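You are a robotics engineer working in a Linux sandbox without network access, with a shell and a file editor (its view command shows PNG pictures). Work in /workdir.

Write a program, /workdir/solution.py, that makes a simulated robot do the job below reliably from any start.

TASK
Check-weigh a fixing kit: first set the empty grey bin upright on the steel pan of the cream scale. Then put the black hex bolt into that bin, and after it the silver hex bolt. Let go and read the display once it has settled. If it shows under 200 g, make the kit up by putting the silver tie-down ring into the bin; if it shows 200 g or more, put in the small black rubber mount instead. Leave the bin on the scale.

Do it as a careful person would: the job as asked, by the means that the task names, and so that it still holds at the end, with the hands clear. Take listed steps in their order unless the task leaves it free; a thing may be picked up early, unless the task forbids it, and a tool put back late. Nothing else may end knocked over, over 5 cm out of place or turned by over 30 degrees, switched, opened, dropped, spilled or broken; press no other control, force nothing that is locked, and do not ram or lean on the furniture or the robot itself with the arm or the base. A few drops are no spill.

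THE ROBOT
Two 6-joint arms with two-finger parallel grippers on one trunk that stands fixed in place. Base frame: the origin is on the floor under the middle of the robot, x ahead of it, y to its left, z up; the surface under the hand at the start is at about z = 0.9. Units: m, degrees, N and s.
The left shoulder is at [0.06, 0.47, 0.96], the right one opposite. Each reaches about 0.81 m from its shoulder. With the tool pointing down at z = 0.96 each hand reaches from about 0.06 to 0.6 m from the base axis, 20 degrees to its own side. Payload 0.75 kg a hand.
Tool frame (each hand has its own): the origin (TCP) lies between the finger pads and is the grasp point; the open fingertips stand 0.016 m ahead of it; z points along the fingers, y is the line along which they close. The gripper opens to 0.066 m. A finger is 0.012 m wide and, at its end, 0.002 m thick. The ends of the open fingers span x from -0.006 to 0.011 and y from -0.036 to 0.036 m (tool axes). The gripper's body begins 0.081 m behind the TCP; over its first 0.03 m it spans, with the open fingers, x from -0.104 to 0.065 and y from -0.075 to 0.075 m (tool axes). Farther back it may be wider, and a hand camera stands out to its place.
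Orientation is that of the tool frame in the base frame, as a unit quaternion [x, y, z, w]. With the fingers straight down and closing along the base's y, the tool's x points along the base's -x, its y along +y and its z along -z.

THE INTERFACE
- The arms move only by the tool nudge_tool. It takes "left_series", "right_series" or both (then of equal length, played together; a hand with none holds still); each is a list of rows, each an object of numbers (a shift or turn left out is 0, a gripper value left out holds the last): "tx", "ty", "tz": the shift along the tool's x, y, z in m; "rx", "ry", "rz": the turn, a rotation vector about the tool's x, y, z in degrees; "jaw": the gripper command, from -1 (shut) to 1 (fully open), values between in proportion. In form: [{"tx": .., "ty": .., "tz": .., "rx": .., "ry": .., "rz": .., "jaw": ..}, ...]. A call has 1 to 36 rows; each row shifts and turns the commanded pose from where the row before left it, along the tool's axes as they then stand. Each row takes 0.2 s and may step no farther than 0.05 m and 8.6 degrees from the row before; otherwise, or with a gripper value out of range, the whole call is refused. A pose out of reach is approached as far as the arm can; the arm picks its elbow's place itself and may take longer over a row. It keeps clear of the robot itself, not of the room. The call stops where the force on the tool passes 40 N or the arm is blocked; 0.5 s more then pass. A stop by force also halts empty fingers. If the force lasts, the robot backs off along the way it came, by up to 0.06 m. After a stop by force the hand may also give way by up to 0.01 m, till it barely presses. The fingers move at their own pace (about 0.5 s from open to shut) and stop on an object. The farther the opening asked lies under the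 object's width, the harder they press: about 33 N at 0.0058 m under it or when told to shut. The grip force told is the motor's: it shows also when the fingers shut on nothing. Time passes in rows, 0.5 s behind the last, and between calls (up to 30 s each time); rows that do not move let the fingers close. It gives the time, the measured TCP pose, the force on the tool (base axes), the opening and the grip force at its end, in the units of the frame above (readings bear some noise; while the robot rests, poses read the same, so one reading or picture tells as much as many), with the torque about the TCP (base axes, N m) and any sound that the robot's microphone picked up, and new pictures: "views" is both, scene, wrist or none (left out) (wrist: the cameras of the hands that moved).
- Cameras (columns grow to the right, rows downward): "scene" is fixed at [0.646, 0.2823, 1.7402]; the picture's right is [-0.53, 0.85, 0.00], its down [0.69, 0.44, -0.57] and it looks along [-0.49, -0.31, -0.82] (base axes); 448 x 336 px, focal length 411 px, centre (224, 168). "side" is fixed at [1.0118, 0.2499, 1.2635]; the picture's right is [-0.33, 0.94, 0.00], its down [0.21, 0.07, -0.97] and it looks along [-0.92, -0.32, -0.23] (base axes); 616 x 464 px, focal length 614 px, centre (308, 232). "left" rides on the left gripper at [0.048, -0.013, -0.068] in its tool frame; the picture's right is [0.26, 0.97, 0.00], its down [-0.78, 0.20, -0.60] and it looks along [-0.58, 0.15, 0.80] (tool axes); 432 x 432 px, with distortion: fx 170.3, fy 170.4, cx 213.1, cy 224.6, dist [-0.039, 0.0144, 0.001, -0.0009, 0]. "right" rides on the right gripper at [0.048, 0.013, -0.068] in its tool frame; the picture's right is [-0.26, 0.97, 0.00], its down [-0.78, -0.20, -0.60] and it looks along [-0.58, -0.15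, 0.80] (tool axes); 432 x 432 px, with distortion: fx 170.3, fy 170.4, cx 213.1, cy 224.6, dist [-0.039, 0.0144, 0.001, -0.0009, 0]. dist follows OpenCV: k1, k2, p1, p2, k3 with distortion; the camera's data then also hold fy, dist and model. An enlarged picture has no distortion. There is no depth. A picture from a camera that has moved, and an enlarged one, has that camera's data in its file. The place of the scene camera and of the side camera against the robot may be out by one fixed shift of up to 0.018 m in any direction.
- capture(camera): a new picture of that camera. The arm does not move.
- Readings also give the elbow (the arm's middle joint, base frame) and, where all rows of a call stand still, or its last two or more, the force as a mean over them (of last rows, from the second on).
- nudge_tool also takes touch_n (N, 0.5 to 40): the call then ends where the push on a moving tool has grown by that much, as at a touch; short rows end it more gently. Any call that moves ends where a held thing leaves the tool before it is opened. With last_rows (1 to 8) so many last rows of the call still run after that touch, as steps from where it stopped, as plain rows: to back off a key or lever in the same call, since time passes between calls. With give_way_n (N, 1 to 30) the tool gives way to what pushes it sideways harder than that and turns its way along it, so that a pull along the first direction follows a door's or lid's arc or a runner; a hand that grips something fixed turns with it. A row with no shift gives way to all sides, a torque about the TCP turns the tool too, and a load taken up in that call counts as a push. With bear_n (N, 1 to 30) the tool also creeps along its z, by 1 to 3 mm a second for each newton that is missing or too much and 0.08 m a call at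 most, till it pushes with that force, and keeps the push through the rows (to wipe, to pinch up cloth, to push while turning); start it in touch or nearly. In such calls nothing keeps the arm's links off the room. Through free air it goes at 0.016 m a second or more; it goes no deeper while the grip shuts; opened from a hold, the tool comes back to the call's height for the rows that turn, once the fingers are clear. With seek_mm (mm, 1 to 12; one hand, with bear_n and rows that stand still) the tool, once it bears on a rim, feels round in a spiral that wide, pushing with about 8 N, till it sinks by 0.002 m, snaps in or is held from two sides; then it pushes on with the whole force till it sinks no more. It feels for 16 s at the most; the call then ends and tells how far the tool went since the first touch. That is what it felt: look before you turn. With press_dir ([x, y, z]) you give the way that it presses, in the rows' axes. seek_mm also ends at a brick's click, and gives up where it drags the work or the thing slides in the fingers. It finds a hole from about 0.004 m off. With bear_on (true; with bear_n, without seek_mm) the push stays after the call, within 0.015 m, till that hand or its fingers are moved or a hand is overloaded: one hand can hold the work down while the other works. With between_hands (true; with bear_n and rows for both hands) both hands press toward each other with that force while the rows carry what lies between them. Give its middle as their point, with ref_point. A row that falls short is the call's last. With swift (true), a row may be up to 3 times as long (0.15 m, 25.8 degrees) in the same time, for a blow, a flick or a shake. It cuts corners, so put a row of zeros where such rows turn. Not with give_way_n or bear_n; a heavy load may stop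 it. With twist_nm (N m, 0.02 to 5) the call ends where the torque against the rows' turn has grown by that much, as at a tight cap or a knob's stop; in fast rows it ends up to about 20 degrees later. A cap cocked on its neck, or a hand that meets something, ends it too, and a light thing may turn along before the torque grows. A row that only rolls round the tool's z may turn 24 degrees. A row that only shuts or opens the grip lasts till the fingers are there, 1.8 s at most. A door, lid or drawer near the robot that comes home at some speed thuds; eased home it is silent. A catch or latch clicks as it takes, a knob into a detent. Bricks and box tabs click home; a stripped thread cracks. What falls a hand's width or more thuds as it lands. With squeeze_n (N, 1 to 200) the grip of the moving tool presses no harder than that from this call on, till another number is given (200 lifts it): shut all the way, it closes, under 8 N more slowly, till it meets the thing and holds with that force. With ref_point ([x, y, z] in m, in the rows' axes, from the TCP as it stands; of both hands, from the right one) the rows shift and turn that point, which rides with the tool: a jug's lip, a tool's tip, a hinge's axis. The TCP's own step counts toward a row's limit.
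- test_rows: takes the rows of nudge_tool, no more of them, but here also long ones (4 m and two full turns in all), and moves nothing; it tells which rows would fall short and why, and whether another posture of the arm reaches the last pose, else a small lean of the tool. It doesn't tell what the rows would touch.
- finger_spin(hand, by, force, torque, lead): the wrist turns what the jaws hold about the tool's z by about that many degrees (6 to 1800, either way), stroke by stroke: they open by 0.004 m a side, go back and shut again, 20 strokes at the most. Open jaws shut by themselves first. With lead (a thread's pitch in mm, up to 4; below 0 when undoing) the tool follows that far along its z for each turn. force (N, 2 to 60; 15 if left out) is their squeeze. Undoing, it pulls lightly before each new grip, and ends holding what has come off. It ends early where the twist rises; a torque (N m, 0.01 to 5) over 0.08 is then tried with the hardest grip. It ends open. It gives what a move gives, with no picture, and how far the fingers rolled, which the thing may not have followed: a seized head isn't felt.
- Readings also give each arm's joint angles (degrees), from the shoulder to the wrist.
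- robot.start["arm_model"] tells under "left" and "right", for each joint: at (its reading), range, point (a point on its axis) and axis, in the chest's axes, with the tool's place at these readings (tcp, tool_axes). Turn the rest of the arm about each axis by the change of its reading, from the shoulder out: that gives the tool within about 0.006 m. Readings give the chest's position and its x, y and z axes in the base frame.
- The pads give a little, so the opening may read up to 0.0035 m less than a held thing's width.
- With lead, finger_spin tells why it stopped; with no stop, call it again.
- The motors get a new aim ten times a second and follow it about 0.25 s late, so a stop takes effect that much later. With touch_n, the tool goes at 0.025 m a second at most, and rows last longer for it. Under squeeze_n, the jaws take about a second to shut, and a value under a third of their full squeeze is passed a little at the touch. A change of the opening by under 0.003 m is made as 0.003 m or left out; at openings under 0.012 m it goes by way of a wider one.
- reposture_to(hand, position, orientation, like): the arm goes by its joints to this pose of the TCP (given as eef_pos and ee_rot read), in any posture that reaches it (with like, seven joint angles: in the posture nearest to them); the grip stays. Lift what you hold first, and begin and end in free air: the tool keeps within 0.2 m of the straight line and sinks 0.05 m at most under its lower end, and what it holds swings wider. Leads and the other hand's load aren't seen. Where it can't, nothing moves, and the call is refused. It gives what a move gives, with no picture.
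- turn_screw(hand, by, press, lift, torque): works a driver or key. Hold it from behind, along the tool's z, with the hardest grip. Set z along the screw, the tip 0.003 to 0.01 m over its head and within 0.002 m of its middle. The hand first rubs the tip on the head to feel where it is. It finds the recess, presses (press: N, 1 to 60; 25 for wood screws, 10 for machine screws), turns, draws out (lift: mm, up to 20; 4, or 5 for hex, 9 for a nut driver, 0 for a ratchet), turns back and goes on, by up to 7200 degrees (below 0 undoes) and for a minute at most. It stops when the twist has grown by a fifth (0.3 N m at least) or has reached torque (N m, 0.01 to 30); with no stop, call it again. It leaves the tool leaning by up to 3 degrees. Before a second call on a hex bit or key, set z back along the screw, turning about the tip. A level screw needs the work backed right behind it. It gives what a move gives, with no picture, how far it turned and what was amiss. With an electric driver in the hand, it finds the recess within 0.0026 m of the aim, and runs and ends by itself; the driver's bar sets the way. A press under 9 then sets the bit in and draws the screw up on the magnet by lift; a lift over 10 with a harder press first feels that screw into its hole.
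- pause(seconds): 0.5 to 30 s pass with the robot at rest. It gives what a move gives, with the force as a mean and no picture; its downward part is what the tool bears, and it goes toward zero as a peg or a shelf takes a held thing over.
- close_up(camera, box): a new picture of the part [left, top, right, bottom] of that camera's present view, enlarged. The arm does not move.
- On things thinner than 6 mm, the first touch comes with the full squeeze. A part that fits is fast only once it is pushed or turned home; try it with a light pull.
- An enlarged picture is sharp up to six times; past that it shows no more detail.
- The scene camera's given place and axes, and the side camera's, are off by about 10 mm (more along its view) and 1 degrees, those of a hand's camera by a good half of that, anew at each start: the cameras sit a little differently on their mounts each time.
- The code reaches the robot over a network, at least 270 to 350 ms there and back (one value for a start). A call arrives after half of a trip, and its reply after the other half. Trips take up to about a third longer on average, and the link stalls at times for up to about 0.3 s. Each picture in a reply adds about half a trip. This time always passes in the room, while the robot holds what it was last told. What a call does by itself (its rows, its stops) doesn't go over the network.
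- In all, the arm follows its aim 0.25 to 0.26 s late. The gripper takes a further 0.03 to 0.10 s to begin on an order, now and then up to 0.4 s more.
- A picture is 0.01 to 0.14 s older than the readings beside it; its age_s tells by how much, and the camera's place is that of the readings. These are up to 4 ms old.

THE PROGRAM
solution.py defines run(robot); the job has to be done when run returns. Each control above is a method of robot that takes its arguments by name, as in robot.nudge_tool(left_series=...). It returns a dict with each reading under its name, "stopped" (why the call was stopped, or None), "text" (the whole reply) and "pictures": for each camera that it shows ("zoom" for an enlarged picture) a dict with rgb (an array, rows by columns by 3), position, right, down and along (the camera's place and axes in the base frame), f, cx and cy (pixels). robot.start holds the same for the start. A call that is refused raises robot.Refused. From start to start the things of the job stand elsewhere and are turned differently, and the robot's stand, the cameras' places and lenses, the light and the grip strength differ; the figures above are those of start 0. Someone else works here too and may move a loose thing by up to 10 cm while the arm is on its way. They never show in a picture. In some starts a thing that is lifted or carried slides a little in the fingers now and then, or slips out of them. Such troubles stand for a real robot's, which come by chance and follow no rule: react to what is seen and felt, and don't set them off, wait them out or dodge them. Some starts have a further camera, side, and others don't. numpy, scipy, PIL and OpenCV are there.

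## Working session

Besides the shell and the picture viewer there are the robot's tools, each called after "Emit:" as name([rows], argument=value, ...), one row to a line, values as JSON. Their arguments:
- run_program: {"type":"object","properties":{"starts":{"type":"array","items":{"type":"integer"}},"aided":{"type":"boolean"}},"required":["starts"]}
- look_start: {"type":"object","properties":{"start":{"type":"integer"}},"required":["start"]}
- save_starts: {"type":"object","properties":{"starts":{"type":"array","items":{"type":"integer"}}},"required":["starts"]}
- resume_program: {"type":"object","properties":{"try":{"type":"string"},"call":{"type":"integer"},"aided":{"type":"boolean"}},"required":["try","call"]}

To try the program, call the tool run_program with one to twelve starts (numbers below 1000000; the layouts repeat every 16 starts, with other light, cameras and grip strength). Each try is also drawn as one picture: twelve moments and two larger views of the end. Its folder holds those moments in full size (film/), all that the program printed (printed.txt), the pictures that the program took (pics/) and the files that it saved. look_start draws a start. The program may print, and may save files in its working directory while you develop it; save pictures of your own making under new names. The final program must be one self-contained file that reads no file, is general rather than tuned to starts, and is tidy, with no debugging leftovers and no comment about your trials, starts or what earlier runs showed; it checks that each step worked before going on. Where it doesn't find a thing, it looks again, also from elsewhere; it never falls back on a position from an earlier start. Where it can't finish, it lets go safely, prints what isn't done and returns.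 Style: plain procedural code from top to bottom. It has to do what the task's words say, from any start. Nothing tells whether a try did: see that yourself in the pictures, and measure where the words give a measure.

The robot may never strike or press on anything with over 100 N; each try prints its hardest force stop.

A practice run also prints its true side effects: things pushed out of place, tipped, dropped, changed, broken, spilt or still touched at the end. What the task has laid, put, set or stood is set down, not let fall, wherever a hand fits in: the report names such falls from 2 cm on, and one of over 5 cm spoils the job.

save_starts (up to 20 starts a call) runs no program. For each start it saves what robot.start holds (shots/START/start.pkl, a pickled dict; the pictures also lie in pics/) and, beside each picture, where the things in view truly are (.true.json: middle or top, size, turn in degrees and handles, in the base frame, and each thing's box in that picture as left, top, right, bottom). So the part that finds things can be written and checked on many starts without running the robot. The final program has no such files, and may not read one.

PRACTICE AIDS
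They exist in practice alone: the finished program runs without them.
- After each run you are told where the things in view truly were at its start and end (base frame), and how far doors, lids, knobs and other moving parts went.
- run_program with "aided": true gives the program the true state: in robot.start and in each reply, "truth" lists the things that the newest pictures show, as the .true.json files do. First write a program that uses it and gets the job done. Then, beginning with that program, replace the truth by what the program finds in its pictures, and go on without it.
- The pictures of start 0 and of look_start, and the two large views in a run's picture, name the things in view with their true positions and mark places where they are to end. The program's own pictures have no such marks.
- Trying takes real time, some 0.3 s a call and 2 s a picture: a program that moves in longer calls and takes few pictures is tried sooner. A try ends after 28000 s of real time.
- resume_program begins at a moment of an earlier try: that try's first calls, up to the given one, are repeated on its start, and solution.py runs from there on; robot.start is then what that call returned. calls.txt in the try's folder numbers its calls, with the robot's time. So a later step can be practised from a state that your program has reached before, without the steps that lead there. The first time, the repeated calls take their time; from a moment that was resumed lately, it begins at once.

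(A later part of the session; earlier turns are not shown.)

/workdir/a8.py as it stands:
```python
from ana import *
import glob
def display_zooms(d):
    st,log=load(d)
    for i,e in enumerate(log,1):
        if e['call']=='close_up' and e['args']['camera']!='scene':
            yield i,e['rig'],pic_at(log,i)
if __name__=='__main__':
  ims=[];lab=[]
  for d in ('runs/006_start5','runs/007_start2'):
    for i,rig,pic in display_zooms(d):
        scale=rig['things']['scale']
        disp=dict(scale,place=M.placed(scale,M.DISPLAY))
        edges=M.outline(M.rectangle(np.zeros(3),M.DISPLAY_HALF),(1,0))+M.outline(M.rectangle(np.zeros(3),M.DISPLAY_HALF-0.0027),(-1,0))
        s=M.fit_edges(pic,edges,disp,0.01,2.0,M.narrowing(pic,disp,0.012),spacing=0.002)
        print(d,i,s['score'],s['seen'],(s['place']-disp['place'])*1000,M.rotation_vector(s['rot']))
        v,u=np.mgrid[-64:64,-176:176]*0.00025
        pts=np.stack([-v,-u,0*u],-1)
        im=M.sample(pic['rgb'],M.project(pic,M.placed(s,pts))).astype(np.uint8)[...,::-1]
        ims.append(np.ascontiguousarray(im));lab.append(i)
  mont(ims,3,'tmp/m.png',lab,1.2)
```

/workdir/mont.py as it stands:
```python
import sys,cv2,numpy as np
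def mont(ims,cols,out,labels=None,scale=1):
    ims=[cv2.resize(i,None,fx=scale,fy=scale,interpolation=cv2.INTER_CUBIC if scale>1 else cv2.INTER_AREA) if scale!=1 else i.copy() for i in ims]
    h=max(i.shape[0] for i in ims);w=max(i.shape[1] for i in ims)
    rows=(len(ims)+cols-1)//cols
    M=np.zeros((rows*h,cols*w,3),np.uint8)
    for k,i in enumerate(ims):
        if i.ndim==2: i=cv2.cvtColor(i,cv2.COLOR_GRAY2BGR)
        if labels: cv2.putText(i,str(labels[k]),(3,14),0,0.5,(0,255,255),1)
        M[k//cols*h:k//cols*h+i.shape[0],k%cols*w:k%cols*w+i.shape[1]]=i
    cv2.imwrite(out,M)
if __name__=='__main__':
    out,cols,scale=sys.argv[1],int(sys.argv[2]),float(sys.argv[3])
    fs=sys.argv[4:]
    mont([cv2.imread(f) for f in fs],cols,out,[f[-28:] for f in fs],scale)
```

```bash
cd /workdir && sed -n 420,1100p main.py
```

```text
def look(rig, camera):
    rig[camera]["view"] = rig["robot"].capture(camera=camera)["pictures"][camera]
    return corrected(rig, camera, rig[camera]["view"])


def look_closely(rig, camera, point, radius):
    """An enlarged picture of the surroundings of a point, or None if the camera's last view does not hold it."""
    view = corrected(rig, camera, rig[camera]["view"])
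    size = np.array(view["rgb"].shape[1::-1])
    uv = project(view, point + np.array(rectangle(np.zeros(3), (radius, radius))))
    low, high = np.clip(uv.min(0), 0, size), np.clip(uv.max(0), 0, size)
    if (high - low).min() < 8:
        return None
    span = size * np.clip(((high - low) / size).max(), 1 / 6, 1)
    corner = np.clip((low + high - span) / 2, 0, size - span)
    reply = rig["robot"].close_up(camera=camera, box=[int(v) for v in np.r_[corner, corner + span]])
    return corrected(rig, camera, reply["pictures"]["zoom"])


def wrist_offset(rig, hand, position, rot):
    """The way from the shoulder to the wrist, and the fingers' direction, as the motors count them."""
    arm = rig[hand]
    fingers = arm["skew"].T @ rot[:, 2]
    return position - arm["shift"] - arm["links"][2] * fingers - arm["shoulder"], fingers


def reachable(rig, hand, positions, rot):
    """Whether the arm takes these poses without being stretched, folded up or straight at the wrist."""
    wrist, fingers = wrist_offset(rig, hand, positions, rot)
    upper, fore, _ = rig[hand]["links"]
    x, y, z = np.transpose(wrist)
    level, distance = np.hypot(x, y), np.linalg.norm(wrist, axis=-1)
    elbow = np.arccos(np.clip((fore ** 2 + distance ** 2 - upper ** 2) / (2 * fore * distance), -1, 1))
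    slope = np.arctan2(z, level) - elbow
    outward, sideways = (fingers[0] * x + fingers[1] * y) / level, (fingers[1] * x - fingers[0] * y) / level
    forward = outward * np.cos(slope) + fingers[2] * np.sin(slope)
    downward = outward * np.sin(slope) - fingers[2] * np.cos(slope)
    return ((0.17 < distance) & (distance <= WRIST_REACH) & (-0.5 < forward) & (forward < 0.92)
            & (np.abs(sideways) < 2.5 * downward))


def drawn_in(rig, hand, position, rot):
    """The position, moved level toward the shoulder as far as the arm's reach asks for."""
    wrist, _ = wrist_offset(rig, hand, position, rot)
    level = np.linalg.norm(wrist[:2])
    excess = level - np.sqrt(max((WRIST_REACH - 0.005) ** 2 - wrist[2] ** 2, 0.01))
    return position - max(excess, 0) * at_height(wrist, 0) / level


def outward_heading(rig, hand, point):
    return bearing(point - rig[hand]["shift"] - rig[hand]["shoulder"])


def nudge(rig, hand, rows, **options):
    reply = rig["robot"].nudge_tool(**{hand + "_series": rows}, **options)
    rig["readings"].update(reply)
    return reply["stopped"]


def move(rig, hand, poses, step=0.03, fine=False, **options):
    """Go through (position, rotation) poses in straight lines; tells why the arm stopped early, or None.

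    The soft joints leave the tool off its command; a fine move allows for the present lag.
    """
    arm = rig[hand]
    lag = arm["aim"][0] - read_pose(rig, hand)[0] if fine else 0
    path = [arm["aim"]]
    for position, rot in poses:
        start, start_rot = path[-1]
        shift, swing = position - arm["shift"] + lag - start, rotation_vector(start_rot.T @ arm["skew"].T @ rot)
        count = int(max(np.linalg.norm(shift) / step, np.linalg.norm(swing) / 7)) + 1
        path += [(start + shift * k / count, start_rot @ from_vector(swing * k / count)) for k in range(1, count + 1)]
    for first in range(0, len(path) - 1, 36):
        leg = path[first:first + 37]
        rows = [dict(zip(("tx", "ty", "tz", "rx", "ry", "rz"),
                         map(float, np.r_[(b - a) @ rot_a, rotation_vector(rot_a.T @ rot_b)])))
                for (a, rot_a), (b, rot_b) in zip(leg, leg[1:])]
        stopped = nudge(rig, hand, rows, **options)
        arm["aim"] = leg[-1]
        if stopped:
            position, rot = read_pose(rig, hand)
            if np.allclose(leg[0][1], leg[-1][1], atol=1e-4) and len(poses) == 1:
                way = (leg[-1][0] - leg[0][0]) / max(np.linalg.norm(leg[-1][0] - leg[0][0]), 1e-6)
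                position, rot = leg[0][0] + way * ((position - leg[0][0]) @ way), leg[0][1]
            arm["aim"] = (position, rot)
            return stopped
    return None


def shift_by(rig, hand, shift, **options):
    """Move the command straight by this much, without turning."""
    position, rot = rig[hand]["aim"]
    return move(rig, hand, [(position + rig[hand]["shift"] + shift, rig[hand]["skew"] @ rot)], **options)


def travel(rig, hand, position, rot, last=()):
    """Rise to the carrying height, cross over, and come down to the pose, as near to it as the arm reaches."""
    tool = tool_of(rig, hand)
    poses = []
    if tool["place"][2] < CARRY_Z - 0.01:
        poses.append((at_height(tool["place"], CARRY_Z), tool["rot"]))
    above = at_height(position, max(position[2], CARRY_Z))
    outward = outward_heading(rig, hand, (tool["place"] + position) / 2)
    before, after = (wrap(bearing(r[:, 1]) - 90 - outward) for r in (tool["rot"], rot))
    if abs(after - before) > 120:
        middle = (tool["place"] + above) / 2
        poses.append((at_height(middle, max(middle[2], CARRY_Z)), hand_rotation(outward + (before + after) / 2)))
    poses += [(above, rot), (position, rot), *last]
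    return move(rig, hand, [(drawn_in(rig, hand, p, r), r) for p, r in poses])


def set_opening(rig, hand, width):
    nudge(rig, hand, [{"jaw": float(np.clip(2 * width / FULL_OPENING - 1, -1, 1))}])


def touch_down(rig, hand, way, goal):
    """Go on along a direction in small steps till the tool meets a surface; tells how far short of goal that is.

    The tool must have been moving this way, so that the force it starts with is the joints' friction.
    """
    free = np.inf
    trace = []
    for _ in range(20):
        push = -way @ rig["readings"][hand + "_ft_force"]
        free = min(free, push)
        short = (goal - tool_of(rig, hand)["place"]) @ way
        trace.append(f"{short * 1000:.1f}/{push:.1f}")
        if push > free + 6 or short < -0.016 or shift_by(rig, hand, 0.003 * way):
            break
    print(f"   touch {hand}", *trace)
    return short


def park(rig, hand):
    side = 1 if hand == "left" else -1
    travel(rig, hand, rig[hand]["shoulder"] + [0.17, -side * 0.12, 0.17], hand_rotation(-side * 20))


def view_from(rig, hand, point, height, swing=0.0):
    """Bring a hand's camera to this height over the point and look at it, clear of the fingers."""
    heading = outward_heading(rig, hand, point) + swing
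    rot = hand_rotation(heading, 20)
    position = point + turn("z", heading) @ [0.068 - 0.5 * height, 0, height - 0.048]
    travel(rig, hand, position, rot)
    return look(rig, hand)


# ---------------------------------------------------------------- calibration

def align(rig, camera, seen, pivot):
    """Correct a camera so that the scale, as it saw it, comes to lie where the common frame has it."""
    scale, state = rig["things"]["scale"], rig[camera]
    swing = scale["rot"] @ seen["rot"].T
    state["shift"] = state["shift"] + scale["place"] + swing @ (pivot - seen["place"]) - pivot
    state["skew"] = swing @ state["skew"]
    print(f"   {camera}: shift {state['shift'] * 1000} skew {rotation_vector(state['skew'])} mount {state['mount'] * 1000} {seen['score']:.2f} {seen['seen']:.2f}")


def find_scale(rig):
    for rough in search(look(rig, "scene"), "scale", (0.42, 0, TABLE_Z), 0.3):
        pic = look_closely(rig, "scene", rough["place"], 0.13)
        seen = fit_scale(pic, rough, 0.015, 1.0)
        if seen["score"] > 0.75 and seen["seen"] > 0.6:
            rig["things"]["scale"] = dict(seen, place=at_height(seen["place"], TABLE_Z),
                                          rot=turn("z", bearing(seen["rot"][:, 0])))
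            align(rig, "scene", seen, pic["position"])
            find_table_edge(rig)
            return
    raise Trouble("the scale was not found")


def find_table_edge(rig):
    """Note where the wood ends on the robot's side of the scale, which stands square to that edge."""
    scale = rig["things"]["scale"]
    pic = corrected(rig, "scene", rig["scene"]["view"])
    xs, ys = np.mgrid[-0.14:-0.4:-0.002, -0.3:0.3:0.01]
    rgb = sample(pic["rgb"], project(pic, placed(scale, np.dstack([xs, ys, 0 * xs]))))
    warmth = np.median(rgb[..., 0] - rgb[..., 2], 1)
    wood = xs[warmth > 0.5 * np.percentile(warmth, 95), 0]
    rig["table"] = (scale["rot"][:, 0], scale["place"] @ scale["rot"][:, 0] + wood.min() + 0.004)
    print("   table edge", wood.min())


def calibrate_hand(rig, hand):
    scale = rig["things"]["scale"]
    fingers_found = False
    for height, swing in ((0.26, 0), (0.24, 25), (0.28, -25), (0.22, 0)):
        pic = view_from(rig, hand, scale["place"], height, swing)
        tool = tool_of(rig, hand)
        if not fingers_found:
            fingers = fit_fingers(dict(pic, clear=np.ones_like(pic["clear"])), tool, opening_of(rig, hand))
            print("   fingers", fingers["score"])
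            if fingers["score"] < 0.7:
                continue
            fingers_found = True
            rig[hand]["mount"] = (tool["place"] - fingers["place"]) @ tool["rot"]
            pic = corrected(rig, hand, rig[hand]["view"])
        fits = []
        for rough in match(pic, "scale", scale["place"], 0.09, bearing(scale["rot"][:, 0]) + np.arange(-12, 13, 4), 0.004):
            ray = rough["place"] - pic["position"]
            for tip in (from_vector([x, y, 0]) for x in (0, -5, 5) for y in (0, -5, 5)):
                guess = dict(rough, place=pic["position"] + ray * ray[2] / (ray @ tip[:, 2]), rot=tip @ rough["rot"])
                fits.append(fit_scale(pic, guess, np.array([0.03, 0.03, 0.008]), 5.0, tool["place"]))
        seen = best_of(fits)
        print("   scale", [round(float(f["score"]), 2) for f in fits])
        if seen["score"] > 0.9 and seen["seen"] > 0.7:
            align(rig, hand, seen, tool["place"])
            return
    raise Trouble(f"the {hand} hand's camera did not find the scale")


# ---------------------------------------------------------------- the bin

def without_scale(rig, pic):
    """The picture with the scale hidden, and the bin too if it stands on it."""
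    pic = dict(pic)
    blank_out(pic, placed(rig["things"]["scale"], np.concatenate(SOLIDS["scale"])))
    if "bin" in rig["things"]:
        blank_out(pic, placed(rig["things"]["bin"], SOLIDS["bin"][0]), 4)
    return pic


def survey(rig, hand, use_scene):
    """Pictures of a hand's side of the table, each with the middle and the radius of the area to search in it."""
    side = 1 if hand == "left" else -1
    centre = rig["things"]["scale"]["place"] + [-0.02, 0.26 * side, 0]
    if use_scene:
        park(rig, hand)
        look(rig, "scene")
        for offset in (0, 0.12, -0.2):
            point = centre + [0, offset * side, 0]
            pic = look_closely(rig, "scene", point, 0.17)
            if pic is not None:
                yield pic, point, 0.22
    set_opening(rig, hand, FULL_OPENING)
    for x, y, swing in ((0, -0.07, 0), (0, 0.09, 0), (0.08, -0.1, 30), (0.08, 0.1, -30), (-0.08, -0.2, 0), (0, 0.24, 0)):
        point = centre + [x, y * side, 0]
        yield view_from(rig, hand, point, 0.22, swing * side), point, 0.15


def bin_in(rig, pic, centre, radius):
    """The grey bin on the table in this picture, or None."""
    pic = without_scale(rig, pic)
    for found in search(pic, "bin", at_height(centre, TABLE_Z), radius, 5):
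        inside = colours(pic, found)
        grey = np.mean((np.ptp(inside, axis=1) < 0.2) & (0.3 < inside.mean(1)) & (inside.mean(1) < 1.3))
        print(f"   bin? {found['place'][:2] * 1000} rough {found['score']:.2f} grey {grey:.2f} light {np.median(inside):.2f}")
        if found["score"] > 0.65 and grey > 0.7:
            return found
    return None


def find_bin(rig, use_scene):
    for pic, centre, radius in survey(rig, "left", use_scene):
        bin_ = bin_in(rig, pic, centre, radius)
        if bin_ is not None:
            return bin_
    return None


def levelled(thing, z=None):
    return dict(thing, place=at_height(thing["place"], thing["place"][2] if z is None else z),
                rot=turn("z", bearing(thing["rot"][:, 0])))


def bin_goal(rig):
    """The bin's place on the pan: square to it, and a little toward the arm that has farther to reach."""
    scale = rig["things"]["scale"]
    middle = placed(scale, PAN)
    left, right = (np.linalg.norm((middle - rig[h]["shift"] - rig[h]["shoulder"])[:2]) for h in ("left", "right"))
    return dict(scale, shape="bin", place=placed(scale, PAN + [-0.002, np.clip(0.3 * (left - right - 0.03), -0.012, 0.012), 0]))


def plan_bin_grasp(rig, bin_):
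    """Choose the wall and the tilt for a pinch that reaches the bin here and on the pan."""
    goal, now = bin_goal(rig), tool_of(rig, "left")
    points = gripper_points(0.036)
    options = []
    for wall in (0, 90, 180, 270):
        normal = turn("z", wall)[:, 0]
        pinch = normal * np.r_[BIN_HALF - BIN_WALL / 2, 0] + (BIN_HEIGHT - 0.014) * UP
        for heading in (wall - 90, wall + 90):
            for tilt in range(0, 41, 5):
                grip = hand_rotation(heading, tilt)
                here = {"place": placed(bin_, pinch), "rot": bin_["rot"] @ grip}
                twist = wrap(bearing(here["rot"][:, 1]) - 90 - outward_heading(rig, "left", here["place"]))
                if abs(twist) > 115 or not all(reachable(rig, "left", here["place"] + z * UP, here["rot"]) for z in (0, 0.065)):
                    continue
                room = clearance(placed(here, points), [rig["things"]["scale"]])
                for flip in (0, 180):
                    end = dict(goal, rot=goal["rot"] @ turn("z", flip))
                    there = {"place": placed(end, pinch), "rot": end["rot"] @ grip}
                    end_twist = wrap(bearing(there["rot"][:, 1]) - 90 - outward_heading(rig, "left", there["place"]))
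                    if abs(end_twist) < 100 and reachable(rig, "left", there["place"] + 0.03 * UP, there["rot"]):
                        swing = np.linalg.norm(rotation_vector(now["rot"].T @ here["rot"]))
                        cost = tilt + 0.1 * abs(end_twist - twist) + 0.1 * swing + 5000 * max(0.012 - room, 0)
                        options.append((cost, here, end))
    if not options:
        raise Trouble("the bin is out of reach")
    return min(options, key=lambda option: option[0])[1:]


def grasp_bin(rig, bin_):
    """Close in on the bin, looking again on the way. Gives the bin as last seen and its goal, or None."""
    scale = rig["things"]["scale"]
    set_opening(rig, "left", FULL_OPENING)
    pic = view_from(rig, "left", bin_["place"], 0.22)
    bin_ = bin_in(rig, pic, bin_["place"], 0.12)
    if bin_ is None:
        return None
    seen = fit_bin(without_scale(rig, pic), bin_, 0.01, 1.0)
    print("   far bin", seen["score"], seen["seen"], (seen["place"] - bin_["place"]) * 1000, rotation_vector(seen["rot"] @ bin_["rot"].T))
< truncated lines 313-328 >
...ning_of(rig, "left"), rig["readings"]["left_grasp_force"])
    return bin_, goal


def set_bin_on_scale(rig):
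    scale = rig["things"]["scale"]
    for attempt in range(6):
        bin_ = find_bin(rig, attempt % 3 < 2)
        if bin_ is None:
            continue
        held = grasp_bin(rig, bin_)
        if held is None:
            continue
        bin_, goal = held
        tool = tool_of(rig, "left")
        offset, grip = (tool["place"] - bin_["place"]) @ bin_["rot"], bin_["rot"].T @ tool["rot"]
        high = goal["place"][2] + 0.03
        swing = rotation_vector(goal["rot"] @ bin_["rot"].T)
        path = [{"place": at_height(bin_["place"] + share * (goal["place"] - bin_["place"]), high),
                 "rot": from_vector(share * swing) @ bin_["rot"]} for share in np.linspace(0, 1, 5)]
        stopped = move(rig, "left", [(placed(pose, offset), pose["rot"] @ grip) for pose in path], step=0.02)
        print("   carried", stopped, opening_of(rig, "left"), (tool_of(rig, "left")["place"] - placed(path[-1], offset)) * 1000)
        look(rig, "left")
        if stopped:
            set_opening(rig, "left", 0.04)
            park(rig, "left")
            continue
        shift_by(rig, "left", -0.014 * UP, step=0.006)
        move(rig, "left", [(placed(goal, offset) + 0.008 * UP, goal["rot"] @ grip)], step=0.006, fine=True)
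        touch_down(rig, "left", -UP, placed(goal, offset))
        print("   set off", (tool_of(rig, "left")["place"] - placed(goal, offset)) * 1000)
        shift_by(rig, "left", 0.003 * UP)
        set_opening(rig, "left", 0.024)
        shift_by(rig, "left", -0.06 * tool_of(rig, "left")["rot"][:, 2], step=0.015)
        set_opening(rig, "left", FULL_OPENING)
        park(rig, "left")
        rig["things"]["bin"] = goal
        return
    raise Trouble("the bin could not be set on the scale")


# ---------------------------------------------------------------- the parts

def parts_in(rig, pic, centre, radius, least=0.6):
    """The parts on the table in this picture, by name. Each spot goes to the shape that fits it best."""
    pic = without_scale(rig, pic)
    candidates = [found for shape in ("bolt", "ring", "mount")
                  for found in search(pic, shape, at_height(centre, TABLE_Z), radius, 5 if radius > 0.05 else 2)]
    parts, spots = {}, []
    for found in sorted(candidates, key=lambda thing: -thing["score"]):
        if found["score"] < least or any(np.linalg.norm(found["place"] - spot) < 0.025 for spot in spots):
            continue
        spots.append(found["place"])
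        light = colours(pic, found).mean(1)
        dark = np.mean(light < 0.45)
        print(f"   {found['shape']}? {found['place'][:2] * 1000} {bearing(found['rot'][:, 0]):.0f} score {found['score']:.2f} mean {light.mean():.2f} dark {dark:.2f}")
        if found["shape"] == "bolt":
            parts.setdefault("black bolt" if light.mean() < 0.55 else "silver bolt", found)
        elif found["shape"] == "ring":
            parts.setdefault("tie-down ring", found)
        elif dark > 0.1:
            parts.setdefault("rubber mount", found)
    return parts


def find_part(rig, name, use_scene):
    """Search the table for a part, and note the others met on the way."""
    for pic, centre, radius in survey(rig, "right", use_scene):
        parts = parts_in(rig, pic, centre, radius, 0.7)
        rig["things"].update({other: part for other, part in parts.items() if other not in rig["in bin"]})
        if name in parts:
            return parts[name]
    return None


def pinch_pose(part, name, rot):
    """The tool's pose with the fingertips down at the table and the part's pinch point between them."""
    pinch = placed(part, PARTS[name]["pinch"])
    lowest = (finger_points(PARTS[name]["opening"]) @ rot.T)[:, 2].min()
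    return {"place": pinch + rot[:, 2] * (part["place"][2] + PARTS[name]["tips"] - lowest - pinch[2]) / rot[2, 2], "rot": rot}


def tilt_for_bin(rig):
    """The least tilt with which the right hand reaches the middle of the bin's floor."""
    point = rig["things"]["bin"]["place"] + 0.02 * UP
    heading = outward_heading(rig, "right", point)
    for tilt in range(0, 35, 5):
        rot = hand_rotation(heading, tilt)
        if reachable(rig, "right", point - 0.07 * rot[:, 2] + 0.01 * turn("z", heading)[:, 0], rot):
            return tilt
    return 35


def plan_pinch(rig, name, part):
    """Choose the hand's turn for a part: within reach, clear of the rest, and tilted as the bin will ask."""
    outward = outward_heading(rig, "right", part["place"])
    headings = outward + np.arange(-90, 91, 15) if part["shape"] == "mount" else bearing(part["rot"][:, 0]) + np.array([0, 180])
    others = [thing for other, thing in rig["things"].items() if other != name and other not in rig["in bin"]]
    points, wanted, now = gripper_points(PARTS[name]["opening"]), tilt_for_bin(rig), tool_of(rig, "right")
    options = []
    for heading in headings:
        twist = abs(wrap(heading - outward))
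        for tilt in range(0, 36, 5):
            for lean in (0, -7, 7, -14, 14, -21, 21):
                pose = pinch_pose(part, name, hand_rotation(heading, tilt, lean))
                way = pose["rot"][:, 2]
                if twist > 125 or not all(reachable(rig, "right", pose["place"] - d * way, pose["rot"]) for d in (0, 0.045)):
                    continue
                room = clearance(np.concatenate([placed(pose, points) - d * way for d in (0, 0.04)]), others)
                swing = np.linalg.norm(rotation_vector(now["rot"].T @ pose["rot"]))
                cost = abs(tilt - wanted) + 2 * abs(lean) + 0.05 * twist + 0.1 * swing + 5000 * max(0.01 - room, 0)
                options.append((cost, dict(pose, dbg=(round(twist), tilt, lean, round(room * 1000)))))
    if not options:
        raise Trouble(f"the {name} is out of reach")
    return min(options, key=lambda option: option[0])[1]


def pick_up(rig, name):
    """Close in on a part, looking again on the way, and pinch it. Gives its points in the tool's axes, or None."""
    part = rig["things"][name]
    set_opening(rig, "right", FULL_OPENING)
    pose = plan_pinch(rig, name, part)
    travel(rig, "right", pose["place"] - 0.12 * pose["rot"][:, 2], pose["rot"], [(pose["place"] - 0.085 * pose["rot"][:, 2], pose["rot"])])
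    part = parts_in(rig, look(rig, "right"), part["place"], 0.04).get(name)
    if part is None:
        return None
    pose = plan_pinch(rig, name, part)
    set_opening(rig, "right", PARTS[name]["opening"])
    move(rig, "right", [(pose["place"] - d * pose["rot"][:, 2], pose["rot"]) for d in (0.065, 0.045)], step=0.012)
    part = parts_in(rig, look(rig, "right"), part["place"], 0.02).get(name)
    if part is None:
        return None
    pose = plan_pinch(rig, name, part)
    way = pose["rot"][:, 2]
    move(rig, "right", [(pose["place"] - d * way, pose["rot"]) for d in (0.03, 0.008)], step=0.008, fine=True)
    print("   plan", pose["dbg"], "off", (tool_of(rig, "right")["place"] - pose["place"]) @ pose["rot"] * 1000)
    touch_down(rig, "right", way, pose["place"])
    print("   off", (tool_of(rig, "right")["place"] - pose["place"]) @ pose["rot"] * 1000)
    shift_by(rig, "right", -0.002 * way)
    set_opening(rig, "right", 0)
    width = opening_of(rig, "right")
    if abs(width - PARTS[name]["width"]) > 0.006:
        print("   wrong width", width)
        look(rig, "right")
        set_opening(rig, "right", PARTS[name]["opening"])
        shift_by(rig, "right", 0.02 * UP, step=0.01)
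        return None
    stopped = shift_by(rig, "right", 0.025 * UP - 0.02 * way, step=0.012)
    print("   width", width, opening_of(rig, "right"), stopped)
    if stopped or abs(opening_of(rig, "right") - PARTS[name]["width"]) > 0.006:
        return None
    return (placed(part, np.concatenate(SOLIDS[part["shape"]])) - pose["place"]) @ pose["rot"]


def plan_drop(rig, name, held):
    """Choose where and how to set a held part on the bin's floor: with room for the fingers, clear of the rest."""
    bin_, shape = rig["things"]["bin"], PARTS[name]["shape"]
    fingers = finger_points(PARTS[name]["width"] + RELEASE)
    outward = outward_heading(rig, "right", bin_["place"])
    grid = np.mgrid[-0.04:0.041:0.004, -0.048:0.049:0.004].reshape(2, -1).T
    taken = [rig["things"][other]["spots"] for other in rig["in bin"]]
    if shape == "bolt":
        middle = 0.025 * np.tan(np.radians(tilt_for_bin(rig))) * turn("z", outward)[:, 0] @ bin_["rot"]
        taken.append(rod(middle, middle + UP, 0.012)[:12, :2])
    free = np.ones((201, 201), bool)
    free[tuple((np.concatenate(taken) * 1000 + 100).astype(int).T)] = False
    gaps = ndimage.distance_transform_edt(free) / 1000
    options = []
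    for heading, tilt, lean in product(outward + np.arange(-75, 76, 7.5), range(0, 36, 5), (0, -9, 9, -18, 18)):
        rot = hand_rotation(heading, tilt, lean)
        local = bin_["rot"].T @ rot
        slant = np.ptp((held @ local.T)[:, 2]) - np.ptp(np.concatenate(SOLIDS[shape])[:, 2])
        points = np.concatenate([held, fingers]) @ local.T
        height = BIN_FLOOR - points[:, 2].min()
        points = points + height * UP
        swept = np.concatenate([points] + [points + STRAIGHT * UP - d * local[:, 2] for d in np.arange(0, 0.035, 0.005)])
        inside = swept[swept[:, 2] < BIN_HEIGHT + 0.004, :2]
        half = BIN_HALF - BIN_WALL
        room = np.minimum(half - grid - inside.max(0), half + grid + inside.min(0)).min(1)
        low = ((grid[:, None] + points[points[:, 2] < 0.018][::2, :2]) * 1000 + 100).astype(int)
        gap = gaps[low[..., 0], low[..., 1]].min(1)
        positions = placed(bin_, np.c_[grid, np.full(len(grid), height)])
        cost = (3000 * np.maximum(0.009 - room, 0) + 1000 * np.maximum(0.014 - gap, 0) + 1000 * slant - 50 * room
                + 0.1 * tilt + 0.1 * abs(lean) + 0.03 * abs(heading - outward))
        for back in (0, 0.05):
            cost[~reachable(rig, "right", positions + STRAIGHT * UP - back * rot[:, 2], rot)] = np.inf
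        k = cost.argmin()
        options.append((cost[k], {"place": positions[k], "rot": rot, "spots": grid[k] + (held @ local.T)[:, :2],
                                  "dbg": (round(heading), tilt, lean, grid[k] * 1000, round(room[k] * 1000), round(gap[k] * 1000), round(slant * 1000))}))
    cost, pose = min(options, key=lambda option: option[0])
    if cost == np.inf:
        raise Trouble("the bin is out of the right hand's reach")
    return pose


def set_in_bin(rig, name, held):
    pose = plan_drop(rig, name, held)
    way = pose["rot"][:, 2]
    entry = (CARRY_Z - pose["place"][2] - STRAIGHT) / -way[2]
    stopped = travel(rig, "right", pose["place"] + STRAIGHT * UP - entry * way, pose["rot"])
    print("   drop", pose["dbg"], stopped, opening_of(rig, "right"))
    bin_ = rig["things"]["bin"]
    seen = fit_bin(look(rig, "right"), bin_, np.array([0.005, 0.005, 0.003]), np.array([1, 1, 2]), 0.006, False)
    print("   hover", seen["score"], seen["seen"], (seen["place"] - bin_["place"]) * 1000, rotation_vector(seen["rot"] @ bin_["rot"].T))
    if stopped:
        return False
    above = pose["place"] + STRAIGHT * UP
    stopped = shift_by(rig, "right", 0.02 * way, step=0.01)
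    stopped = stopped or move(rig, "right", [(above, pose["rot"])], step=0.01, fine=True)
    print("   off", stopped, (tool_of(rig, "right")["place"] - above) * 1000)
    stopped = stopped or move(rig, "right", [(pose["place"] + 0.008 * UP, pose["rot"])], step=0.006, fine=True)
    print("   off", stopped, (tool_of(rig, "right")["place"] - pose["place"]) * 1000)
    touch_down(rig, "right", -UP, pose["place"])
    look_closely(rig, "scene", rig["things"]["bin"]["place"] + 0.03 * UP, 0.1)
    shift_by(rig, "right", 0.012 * UP, step=0.006)
    print("   eased", (tool_of(rig, "right")["place"] - pose["place"]) * 1000)
    set_opening(rig, "right", PARTS[name]["width"] + RELEASE)
    move(rig, "right", [(above + 0.008 * UP, pose["rot"]), (above + 0.008 * UP - entry * way, pose["rot"])], step=0.012)
    rig["things"][name]["spots"] = pose["spots"]
    return True


def display_ink(pic, scale):
    """The display's window, straightened and upright, as the darkness of its print; None if it is not seen."""
    window = dict(scale, place=placed(scale, DISPLAY))
    edges = outline(rectangle(0 * UP, WINDOW_HALF), (-1, 0))
    seen = best_of(fit_edges(pic, edges, dict(window, place=window["place"] + [x, 0, 0]), 0.006, 1.0,
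                             narrowing(pic, window, 0.008), spacing=0.002) for x in (0, -0.006, 0.006))
    print("   window", seen["score"], seen["seen"], (seen["place"] - window["place"]) * 1000)
    if seen["score"] < 0.9 or seen["seen"] < 0.9:
        return None
    down, right = np.mgrid[-19:20, -66:67] * 0.0005
    light = sample(pic["rgb"], project(pic, placed(seen, np.dstack([-down, -right, 0 * down])))).mean(2)
    return 1 - light / np.maximum(ndimage.grey_closing(light, (15, 15)), 1)


def read_display(rig, hand="right"):
    scale, bin_ = rig["things"]["scale"], rig["things"]["bin"]
    set_opening(rig, hand, FULL_OPENING)
    pic = view_from(rig, hand, placed(scale, PAN - [0.04, 0, 0]), 0.2)
    fits = [fit_bin(pic, dict(bin_, place=bin_["place"] + [x, y, 0]), np.array([0.008, 0.008, 0.003]), np.array([1, 1, 4]), 0.01, False)
            for x in (0, -0.013, 0.013) for y in (0, -0.013, 0.013)]
    seen = best_of(fits)
    print("   on pan", [round(float(f["score"]), 2) for f in fits], seen["seen"], (seen["place"] - bin_["place"]) * 1000, rotation_vector(seen["rot"] @ bin_["rot"].T))
    if seen["score"] > 0.6:
        rig["things"]["bin"] = levelled(seen, bin_["place"][2])
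    ink = display_ink(look_closely(rig, hand, placed(scale, DISPLAY), 0.05), scale)
    if ink is None:
        return 100
    first = ink[3:30, 22:41]
    return 100 if first[2:8, 12:].mean() < 0.5 * first[2:8, 6:11].mean() else 200


def add_part(rig, name):
    print(name)
    for attempt in range(6):
        if find_part(rig, name, attempt % 3 < 2) is None:
            break
        held = pick_up(rig, name)
        if held is not None and set_in_bin(rig, name, held):
            rig["in bin"].append(name)
            return read_display(rig)
        set_opening(rig, "right", FULL_OPENING)
    raise Trouble(f"the {name} could not be put into the bin")


def run(robot):
    rig = set_up(robot)
    try:
        park(rig, "left")
        park(rig, "right")
        find_scale(rig)
        calibrate_hand(rig, "right")
        park(rig, "right")
        calibrate_hand(rig, "left")
        set_bin_on_scale(rig)
        read_display(rig)
        add_part(rig, "black bolt")
        weight = add_part(rig, "silver bolt")
        add_part(rig, "tie-down ring" if weight < 200 else "rubber mount")
        park(rig, "right")
    except Trouble as trouble:
        print("Not done:", trouble)
```

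```bash
cd /workdir && cat devtail.py ana.py a15.py a5.py; ls runs; ls tmp | head -80
```

```text
# ---- development wrapper (not part of the final program)
import pickle as _pk, builtins as _bi, traceback as _tb
np.set_printoptions(precision=1, suppress=True, linewidth=200)
_run, _set_up, _LOG, _RIG, _OUT = run, set_up, [], [], []
def print(*a):
    _OUT.append(f"[{len(_LOG)}] " + " ".join(str(x) for x in a))
def set_up(robot):
    _RIG.append(_set_up(robot)); return _RIG[-1]
class _Proxy:
    def __init__(self, robot):
        self._r = robot; self.start = robot.start; self.Refused = robot.Refused
    def __getattr__(self, name):
        def f(**k):
            r = getattr(self._r, name)(**k)
            e = {"call": name, "args": k, "reply": dict(r)}
            if r.get("stopped") and "as much as was asked" not in r["stopped"]: print("STOP:", r["stopped"])
            if "sound" in r: print("SOUND:", r["sound"])
            if r.get("pictures") and _RIG:
                rig = _RIG[-1]; cam = k.get("camera")
                e["rig"] = _pk.loads(_pk.dumps({kk: ({a: b for a, b in v.items() if a not in ("view", "pictures")} if isinstance(v, dict) else v) for kk, v in rig.items() if kk != "robot"}))
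                e["reply"]["pictures"] = {c: dict(p, rgb=cv2.imencode(".png", p["rgb"])[1]) for c, p in r["pictures"].items()}
            _LOG.append(e)
            return r
        return f
def run(robot):
    try:
        _run(_Proxy(robot))
    except Exception:
        _OUT.append(_tb.format_exc()); _bi.print("CRASH", _OUT[-1][-400:])
    _pk.dump({"start": robot.start, "log": _LOG}, open("log.pkl", "wb"))
    open("out.txt", "w").write("\n".join(_OUT) + "\n")
    _bi.print(_OUT[-1][:200] if _OUT else "")
import pickle, sys, numpy as np, cv2, importlib
import main as M
from mont import mont
np.set_printoptions(precision=1, suppress=True, linewidth=200)
def load(d):
    L=pickle.load(open(d+'/log.pkl','rb'))
    return L['start'],L['log']
def pic_at(log,i,raw=False):
    """i = 1-based call number"""
    e=log[i-1]; cam=e['args']['camera']
    p=list(e['reply']['pictures'].values())[0]
    p=dict(p,rgb=cv2.imdecode(p['rgb'],1))
    return p if raw else M.corrected(e['rig'],cam,p)
def bgr(p): return np.ascontiguousarray(p['rgb'][...,::-1])
def draw(im,pic,thing,col=(0,255,0),k=1):
    for s in M.SOLIDS[thing['shape']]:
        uv=M.project(pic,M.placed(thing,s))
        cv2.polylines(im,[cv2.convexHull((((uv+0.5)*k-0.5)*16).astype(np.int32))],True,col,1,cv2.LINE_AA,4)
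def dots(im,pic,pts,col=(0,255,0),k=1):
    for u in M.project(pic,pts):
        if np.abs(u).max()<3000: cv2.circle(im,tuple((((u+0.5)*k-0.5)*16).astype(int)),16,col,-1,cv2.LINE_AA,4)
def fix(rig,log):
    """bring an old logged rig up to date"""
    if 'table' not in rig or rig['table'][1]==0:
        if 'scale' in rig['things']:
            sc=rig['things']['scale']; rig['table']=(sc['rot'][:,0],sc['place']@sc['rot'][:,0]-0.166)
        else: rig['table']=(M.UP,0.0)
    return rig
_load=load
def load(d):
    st,log=_load(d)
    for e in log:
        if 'rig' in e: fix(e['rig'],log)
    return st,log
from a8 import *
import glob,os
M.print=lambda *a:None
ims=[];lab=[]
for d in sys.argv[1:]:
    for i,rig,pic in display_zooms(d):
        ink=M.display_ink(pic,rig['things']['scale'])
        if ink is None: print('none',d,i); continue
        np.save(f'tmp/ink_{d[5:]}_{i:03d}.npy',ink)
        ims.append(np.clip(255-ink*300,0,255).astype(np.uint8)); lab.append(d[14:])
mont(ims,8,'tmp/m.png',lab,scale=1.2)
from ana import *
d=sys.argv[1]; a,b=int(sys.argv[2]),int(sys.argv[3])
st,log=load(d)
last={}
for i in range(a,b+1):
    e=log[i-1]; r=e['reply']
    if e['call'] in('capture','close_up'):
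        s=''
        for k,t in enumerate(r.get('truth',[])):
            if t['name'] in('hex bolt','parts bin','tie-down ring','rubber mount') and t['centre'][0]<0.62:
                v=(tuple(np.round(np.array(t['centre'])*1000).astype(int).tolist()),t['yaw'],t['tilt'])
                if v not in last: s+=f" | {t['name']} {v}"; last[v]=1
        print(i,e['call'],e['args']['camera'],s)
    elif len(sys.argv)>4:
        h='left' if 'left_series' in e['args'] else 'right'
        print(i,h,len(e['args'].get(h+'_series',[])),np.array(r[h+'_eef_pos'])*1000,r[h+'_ft_force'],r[h+'_grip_width'],r[h+'_joint angles'],r['stopped'])
002_start0
003_start0
004_start8
005_start0
005_start1
005_start5
005_start7
006_start5
007_start2
007_start5
008_start0
008_start1
008_start3
008_start4
009_start10
009_start3
009_start6
009_start7
009_start8
009_start9
a.png
b.png
ink_008_start0_035.npy
ink_008_start0_071.npy
ink_008_start0_104.npy
ink_008_start0_136.npy
ink_008_start1_041.npy
ink_008_start1_075.npy
ink_008_start1_109.npy
ink_008_start4_037.npy
ink_008_start4_070.npy
ink_008_start4_105.npy
ink_008_start4_140.npy
ink_009_start10_038.npy
ink_009_start10_073.npy
ink_009_start10_110.npy
ink_009_start10_143.npy
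ink_009_start3_040.npy
ink_009_start3_075.npy
ink_009_start3_109.npy
ink_009_start3_144.npy
ink_009_start6_047.npy
ink_009_start6_084.npy
ink_009_start6_118.npy
ink_009_start6_158.npy
ink_009_start7_039.npy
ink_009_start7_086.npy
ink_009_start7_122.npy
ink_009_start7_156.npy
ink_009_start8_037.npy
ink_009_start8_070.npy
ink_009_start8_101.npy
ink_009_start8_138.npy
ink_009_start9_038.npy
ink_009_start9_075.npy
ink_009_start9_109.npy
ink_009_start9_159.npy
m.png
main_v1.py
```

```bash
cd /workdir && sed -n 722,752p main.py; cat a8.py; cat runs/009_start9/out.txt | cut -c1-220
```

```text
def grasp_bin(rig, bin_):
    """Close in on the bin, looking again on the way. Gives the bin as last seen and its goal, or None."""
    scale = rig["things"]["scale"]
    set_opening(rig, "left", FULL_OPENING)
    pic = view_from(rig, "left", bin_["place"], 0.22)
    bin_ = bin_in(rig, pic, bin_["place"], 0.12)
    if bin_ is None:
        return None
    seen = fit_bin(without_scale(rig, pic), bin_, 0.01, 1.0)
    print("   far bin", seen["score"], seen["seen"], (seen["place"] - bin_["place"]) * 1000, rotation_vector(seen["rot"] @ bin_["rot"].T))
    bin_ = levelled(seen if seen["score"] > 0.6 else bin_)
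    grasp, goal = plan_bin_grasp(rig, bin_)
    way = grasp["rot"][:, 2]
    travel(rig, "left", grasp["place"] - 0.09 * way, grasp["rot"], [(grasp["place"] - 0.055 * way, grasp["rot"])])
    seen = fit_bin(look(rig, "left"), bin_, 0.005, 1.0, 0.012)
    print("   near bin", seen["score"], seen["seen"], (seen["place"] - bin_["place"]) * 1000, rotation_vector(seen["rot"] @ bin_["rot"].T))
    if seen["score"] < 0.5:
        return None
    bin_ = levelled(seen)
    grasp, goal = plan_bin_grasp(rig, bin_)
    set_opening(rig, "left", 0.036)
    move(rig, "left", [(grasp["place"] - 0.036 * way, grasp["rot"])], step=0.01, fine=True)
    move(rig, "left", [(grasp["place"], grasp["rot"])], step=0.005, fine=True, touch_n=9)
    print("   grasp off", (tool_of(rig, "left")["place"] - grasp["place"]) * 1000, rig["readings"]["stopped"])
    set_opening(rig, "left", 0)
    print("   bin grip", opening_of(rig, "left"), rig["readings"]["left_grasp_force"])
    return bin_, goal


def set_bin_on_scale(rig):
    scale = rig["things"]["scale"]
from ana import *
import glob
def display_zooms(d):
    st,log=load(d)
    for i,e in enumerate(log,1):
        if e['call']=='close_up' and e['args']['camera']!='scene':
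            yield i,e['rig'],pic_at(log,i)
if __name__=='__main__':
  ims=[];lab=[]
  for d in ('runs/006_start5','runs/007_start2'):
    for i,rig,pic in display_zooms(d):
        scale=rig['things']['scale']
        disp=dict(scale,place=M.placed(scale,M.DISPLAY))
        edges=M.outline(M.rectangle(np.zeros(3),M.DISPLAY_HALF),(1,0))+M.outline(M.rectangle(np.zeros(3),M.DISPLAY_HALF-0.0027),(-1,0))
        s=M.fit_edges(pic,edges,disp,0.01,2.0,M.narrowing(pic,disp,0.012),spacing=0.002)
        print(d,i,s['score'],s['seen'],(s['place']-disp['place'])*1000,M.rotation_vector(s['rot']))
        v,u=np.mgrid[-64:64,-176:176]*0.00025
        pts=np.stack([-v,-u,0*u],-1)
        im=M.sample(pic['rgb'],M.project(pic,M.placed(s,pts))).astype(np.uint8)[...,::-1]
        ims.append(np.ascontiguousarray(im));lab.append(i)
  mont(ims,3,'tmp/m.png',lab,1.2)
[4]    scene: shift [ -9.5   4.  -10. ] skew [-0.4 -0.9  0. ] mount [0. 0. 0.] 1.00 1.00
[4]    table edge -0.168
[6]    fingers 0.9571428571428572
[6]    scale [1.0, 1.0, 1.0, 1.0, 1.0, 1.0, 1.0, 1.0, 1.0]
[6]    right: shift [15.1 10.9 -4.6] skew [-3.  -3.6  2.6] mount [-4.8  0.1 -2.1] 1.00 1.00
[9]    fingers 1.0
[9]    scale [0.99, 0.99, 0.44, 0.99, 0.99, 0.99, 0.99, 0.99, 0.44]
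[9]    left: shift [ 16.9  10.3 -10.5] skew [2.4 1.3 2.1] mount [-0.4  2.5 -9.2] 0.99 0.96
[12]    bin? [324.5 311. ] rough 0.87 grey 0.91 light 0.70
[15]    bin? [328.5 315. ] rough 0.89 grey 0.81 light 0.46
[15]    far bin 0.5516014234875445 1.0 [ 3.1  1.4 -1.5] [ 0.8  2.5 -2. ]
[17]    near bin 0.8970588235294118 0.8 [ 5.  -1.6 -3.4] [ 1.2 -0.8 -0.6]
[20]    grasp off [ 0.5  1.  -0.7] None
[21]    bin grip 0.0025 23.0
[22]    carried None 0.0025 [-0.   3.9  0.8]
[29]    touch left 5.3/6.4 3.7/6.1 0.5/5.8 -3.5/6.3 -4.7/12.8
[29]    set off [ 0.3 -1.  -4.7]
[37]    on pan [0.93, 0.63, 0.61, 0.64, 0.58, 0.49, 0.56, 0.49, 0.34] 1.0 [-5.2 -2.3  0.7] [-1.5  1.6 -1. ]
[38]    window 1.0 1.0 [ 0.2  0.8 -0.6]
[38] black bolt
[41]    mount? [ 287.  -380.5] -10 score 0.93 mean 0.55 dark 0.41
[41]    bolt? [ 403.2 -145.8] -139 score 0.88 mean 0.39 dark 0.66
[41]    bolt? [ 398.7 -331.8] -67 score 0.85 mean 0.94 dark 0.02
[41]    ring? [ 291.5 -179.5] 71 score 0.81 mean 0.83 dark 0.00
[44]    bolt? [ 408.5 -144.3] -144 score 0.89 mean 0.31 dark 0.89
[47]    bolt? [ 408.5 -146.5] -144 score 0.88 mean 0.29 dark 0.88
[48]    plan (7, 15, 0, 18) off [-1.1  1.5 -8.6]
[53]    touch right 8.6/5.1 5.3/5.7 1.7/5.5 -1.5/5.9 -3.8/8.4 -4.0/13.9
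[53]    off [-1.2  1.4  4. ]
[56]    width 0.0115 0.0115 None
[57]    drop (76, 10, -18, array([-20.,  28.]), 10, 9, 2) None 0.0115
[58]    hover 0.8827586206896552 0.58 [ 0.5  1.1 -1.5] [-0.6  0.6 -0.2]
[60]    off None [ 0.1 -0.1  0.5]
[61]    off None [-0.1 -0.   7.9]
[67]    touch right 7.9/6.7 4.9/5.9 1.5/5.7 -0.9/6.1 -3.9/6.2 -6.7/6.8 -9.0/13.5
[69]    eased [-0.3 -2.3 -6.8]
[74]    on pan [0.97, 0.72, 0.57, 0.69, 0.49, 0.4, 0.6, 0.52, 0.46] 0.9607843137254902 [1.1 0.7 0.2] [-0.6  1.5  0.1]
[75]    window 1.0 1.0 [ 1.2  0.8 -0.3]
[75] silver bolt
[78]    mount? [ 287.  -380.5] -10 score 0.93 mean 0.55 dark 0.41
[78]    bolt? [ 398.7 -331.8] -67 score 0.85 mean 0.94 dark 0.02
[78]    ring? [ 291.5 -179.5] 71 score 0.81 mean 0.83 dark 0.00
[81]    bolt? [ 399.5 -326.5] -71 score 0.80 mean 0.76 dark 0.06
[84]    bolt? [ 398.7 -327.3] -71 score 0.80 mean 0.81 dark 0.06
[85]    plan (93, 15, 0, 65) off [ 1.1  0.6 -7.8]
[90]    touch right 7.8/6.9 4.6/6.7 1.0/7.3 -2.4/5.9 -4.6/7.2 -6.0/14.7
[90]    off [1.4 1.9 6. ]
[93]    width 0.0134 0.0134 None
[94]    drop (83, 15, 0, array([ 0., 20.]), 11, 7, 0) None 0.0134
[95]    hover 0.8014184397163121 0.564 [2.5 0.8 6.4] [ 0.2  0.4 -0.3]
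[97]    off None [-0.2 -0.6 -0.7]
[98]    off None [0.6 0.6 8.7]
[101]    touch right 8.7/6.0 4.4/7.2 2.2/6.0 0.4/13.7
[103]    eased [-2.5 -0.1  3.5]
[108]    on pan [0.98, 0.67, 0.57, 0.7, 0.48, 0.44, 0.6, 0.38, 0.34] 0.9568627450980393 [-0.8 -0.2  0.3] [-0.7  1.5  0. ]
[109]    window 1.0 1.0 [ 1.2  0.9 -0.3]
[109] tie-down ring
[112]    mount? [ 287.  -380.5] -10 score 0.93 mean 0.55 dark 0.41
[112]    ring? [ 291.5 -179.5] 71 score 0.81 mean 0.83 dark 0.00
[115]    ring? [ 295.2 -175. ] 66 score 0.82 mean 1.15 dark 0.00
[118]    ring? [ 296. -178.] 66 score 0.81 mean 1.13 dark 0.00
[119]    plan (14, 15, 0, 75) off [-1.  -1.1 -8.1]
[123]    touch right 8.1/6.5 4.7/6.2 1.2/6.6 -1.5/6.2 -2.1/17.0
[123]    off [-1.6 -0.9  2.1]
[125] STOP: stopped in row 4 (right hand): the held thing left the tool; the commanded pose is now the measured one
[126]    width 0.0386 0.0 stopped in row 4 (right hand): the held thing left the tool; the commanded pose is now the measured one
[130]    mount? [ 287.  -380.5] -10 score 0.92 mean 0.55 dark 0.41
[130]    ring? [ 284.7 -187.8] 69 score 0.82 mean 0.82 dark 0.00
[133]    ring? [ 287.  -183.3] 66 score 0.82 mean 1.13 dark 0.00
[136]    ring? [ 287.7 -185.5] 64 score 0.81 mean 1.11 dark 0.00
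[137]    plan (12, 15, 0, 70) off [-0.3  0.3 -8.2]
[141]    touch right 8.2/5.8 4.5/6.6 1.9/6.7 -1.2/7.3 -2.1/16.7
[141]    off [ 0.3 -0.3  2.1]
[144]    width 0.0389 0.0389 None
[145]    drop (31, 15, 9, array([  4., -16.]), 9, 7, 6) None 0.0389
[146]    hover 0.6197916666666666 0.7529411764705882 [2.2 1.2 1.7] [ 0.9 -3.1  1. ]
[148]    off None [-1.2 -0.5 -1.4]
[149]    off None [-0.2  1.   8.6]
[151]    touch right 8.6/6.0 6.2/7.8 4.5/14.4
[153]    eased [-0.6 -1.5  7.8]
[158]    on pan [0.98, 0.73, 0.56, 0.7, 0.46, 0.4, 0.61, 0.45, 0.46] 0.9254901960784314 [0.1 0.1 0.4] [-0.7  1.4 -0. ]
[159]    window 1.0 1.0 [ 1.4  1.  -0.1]
```

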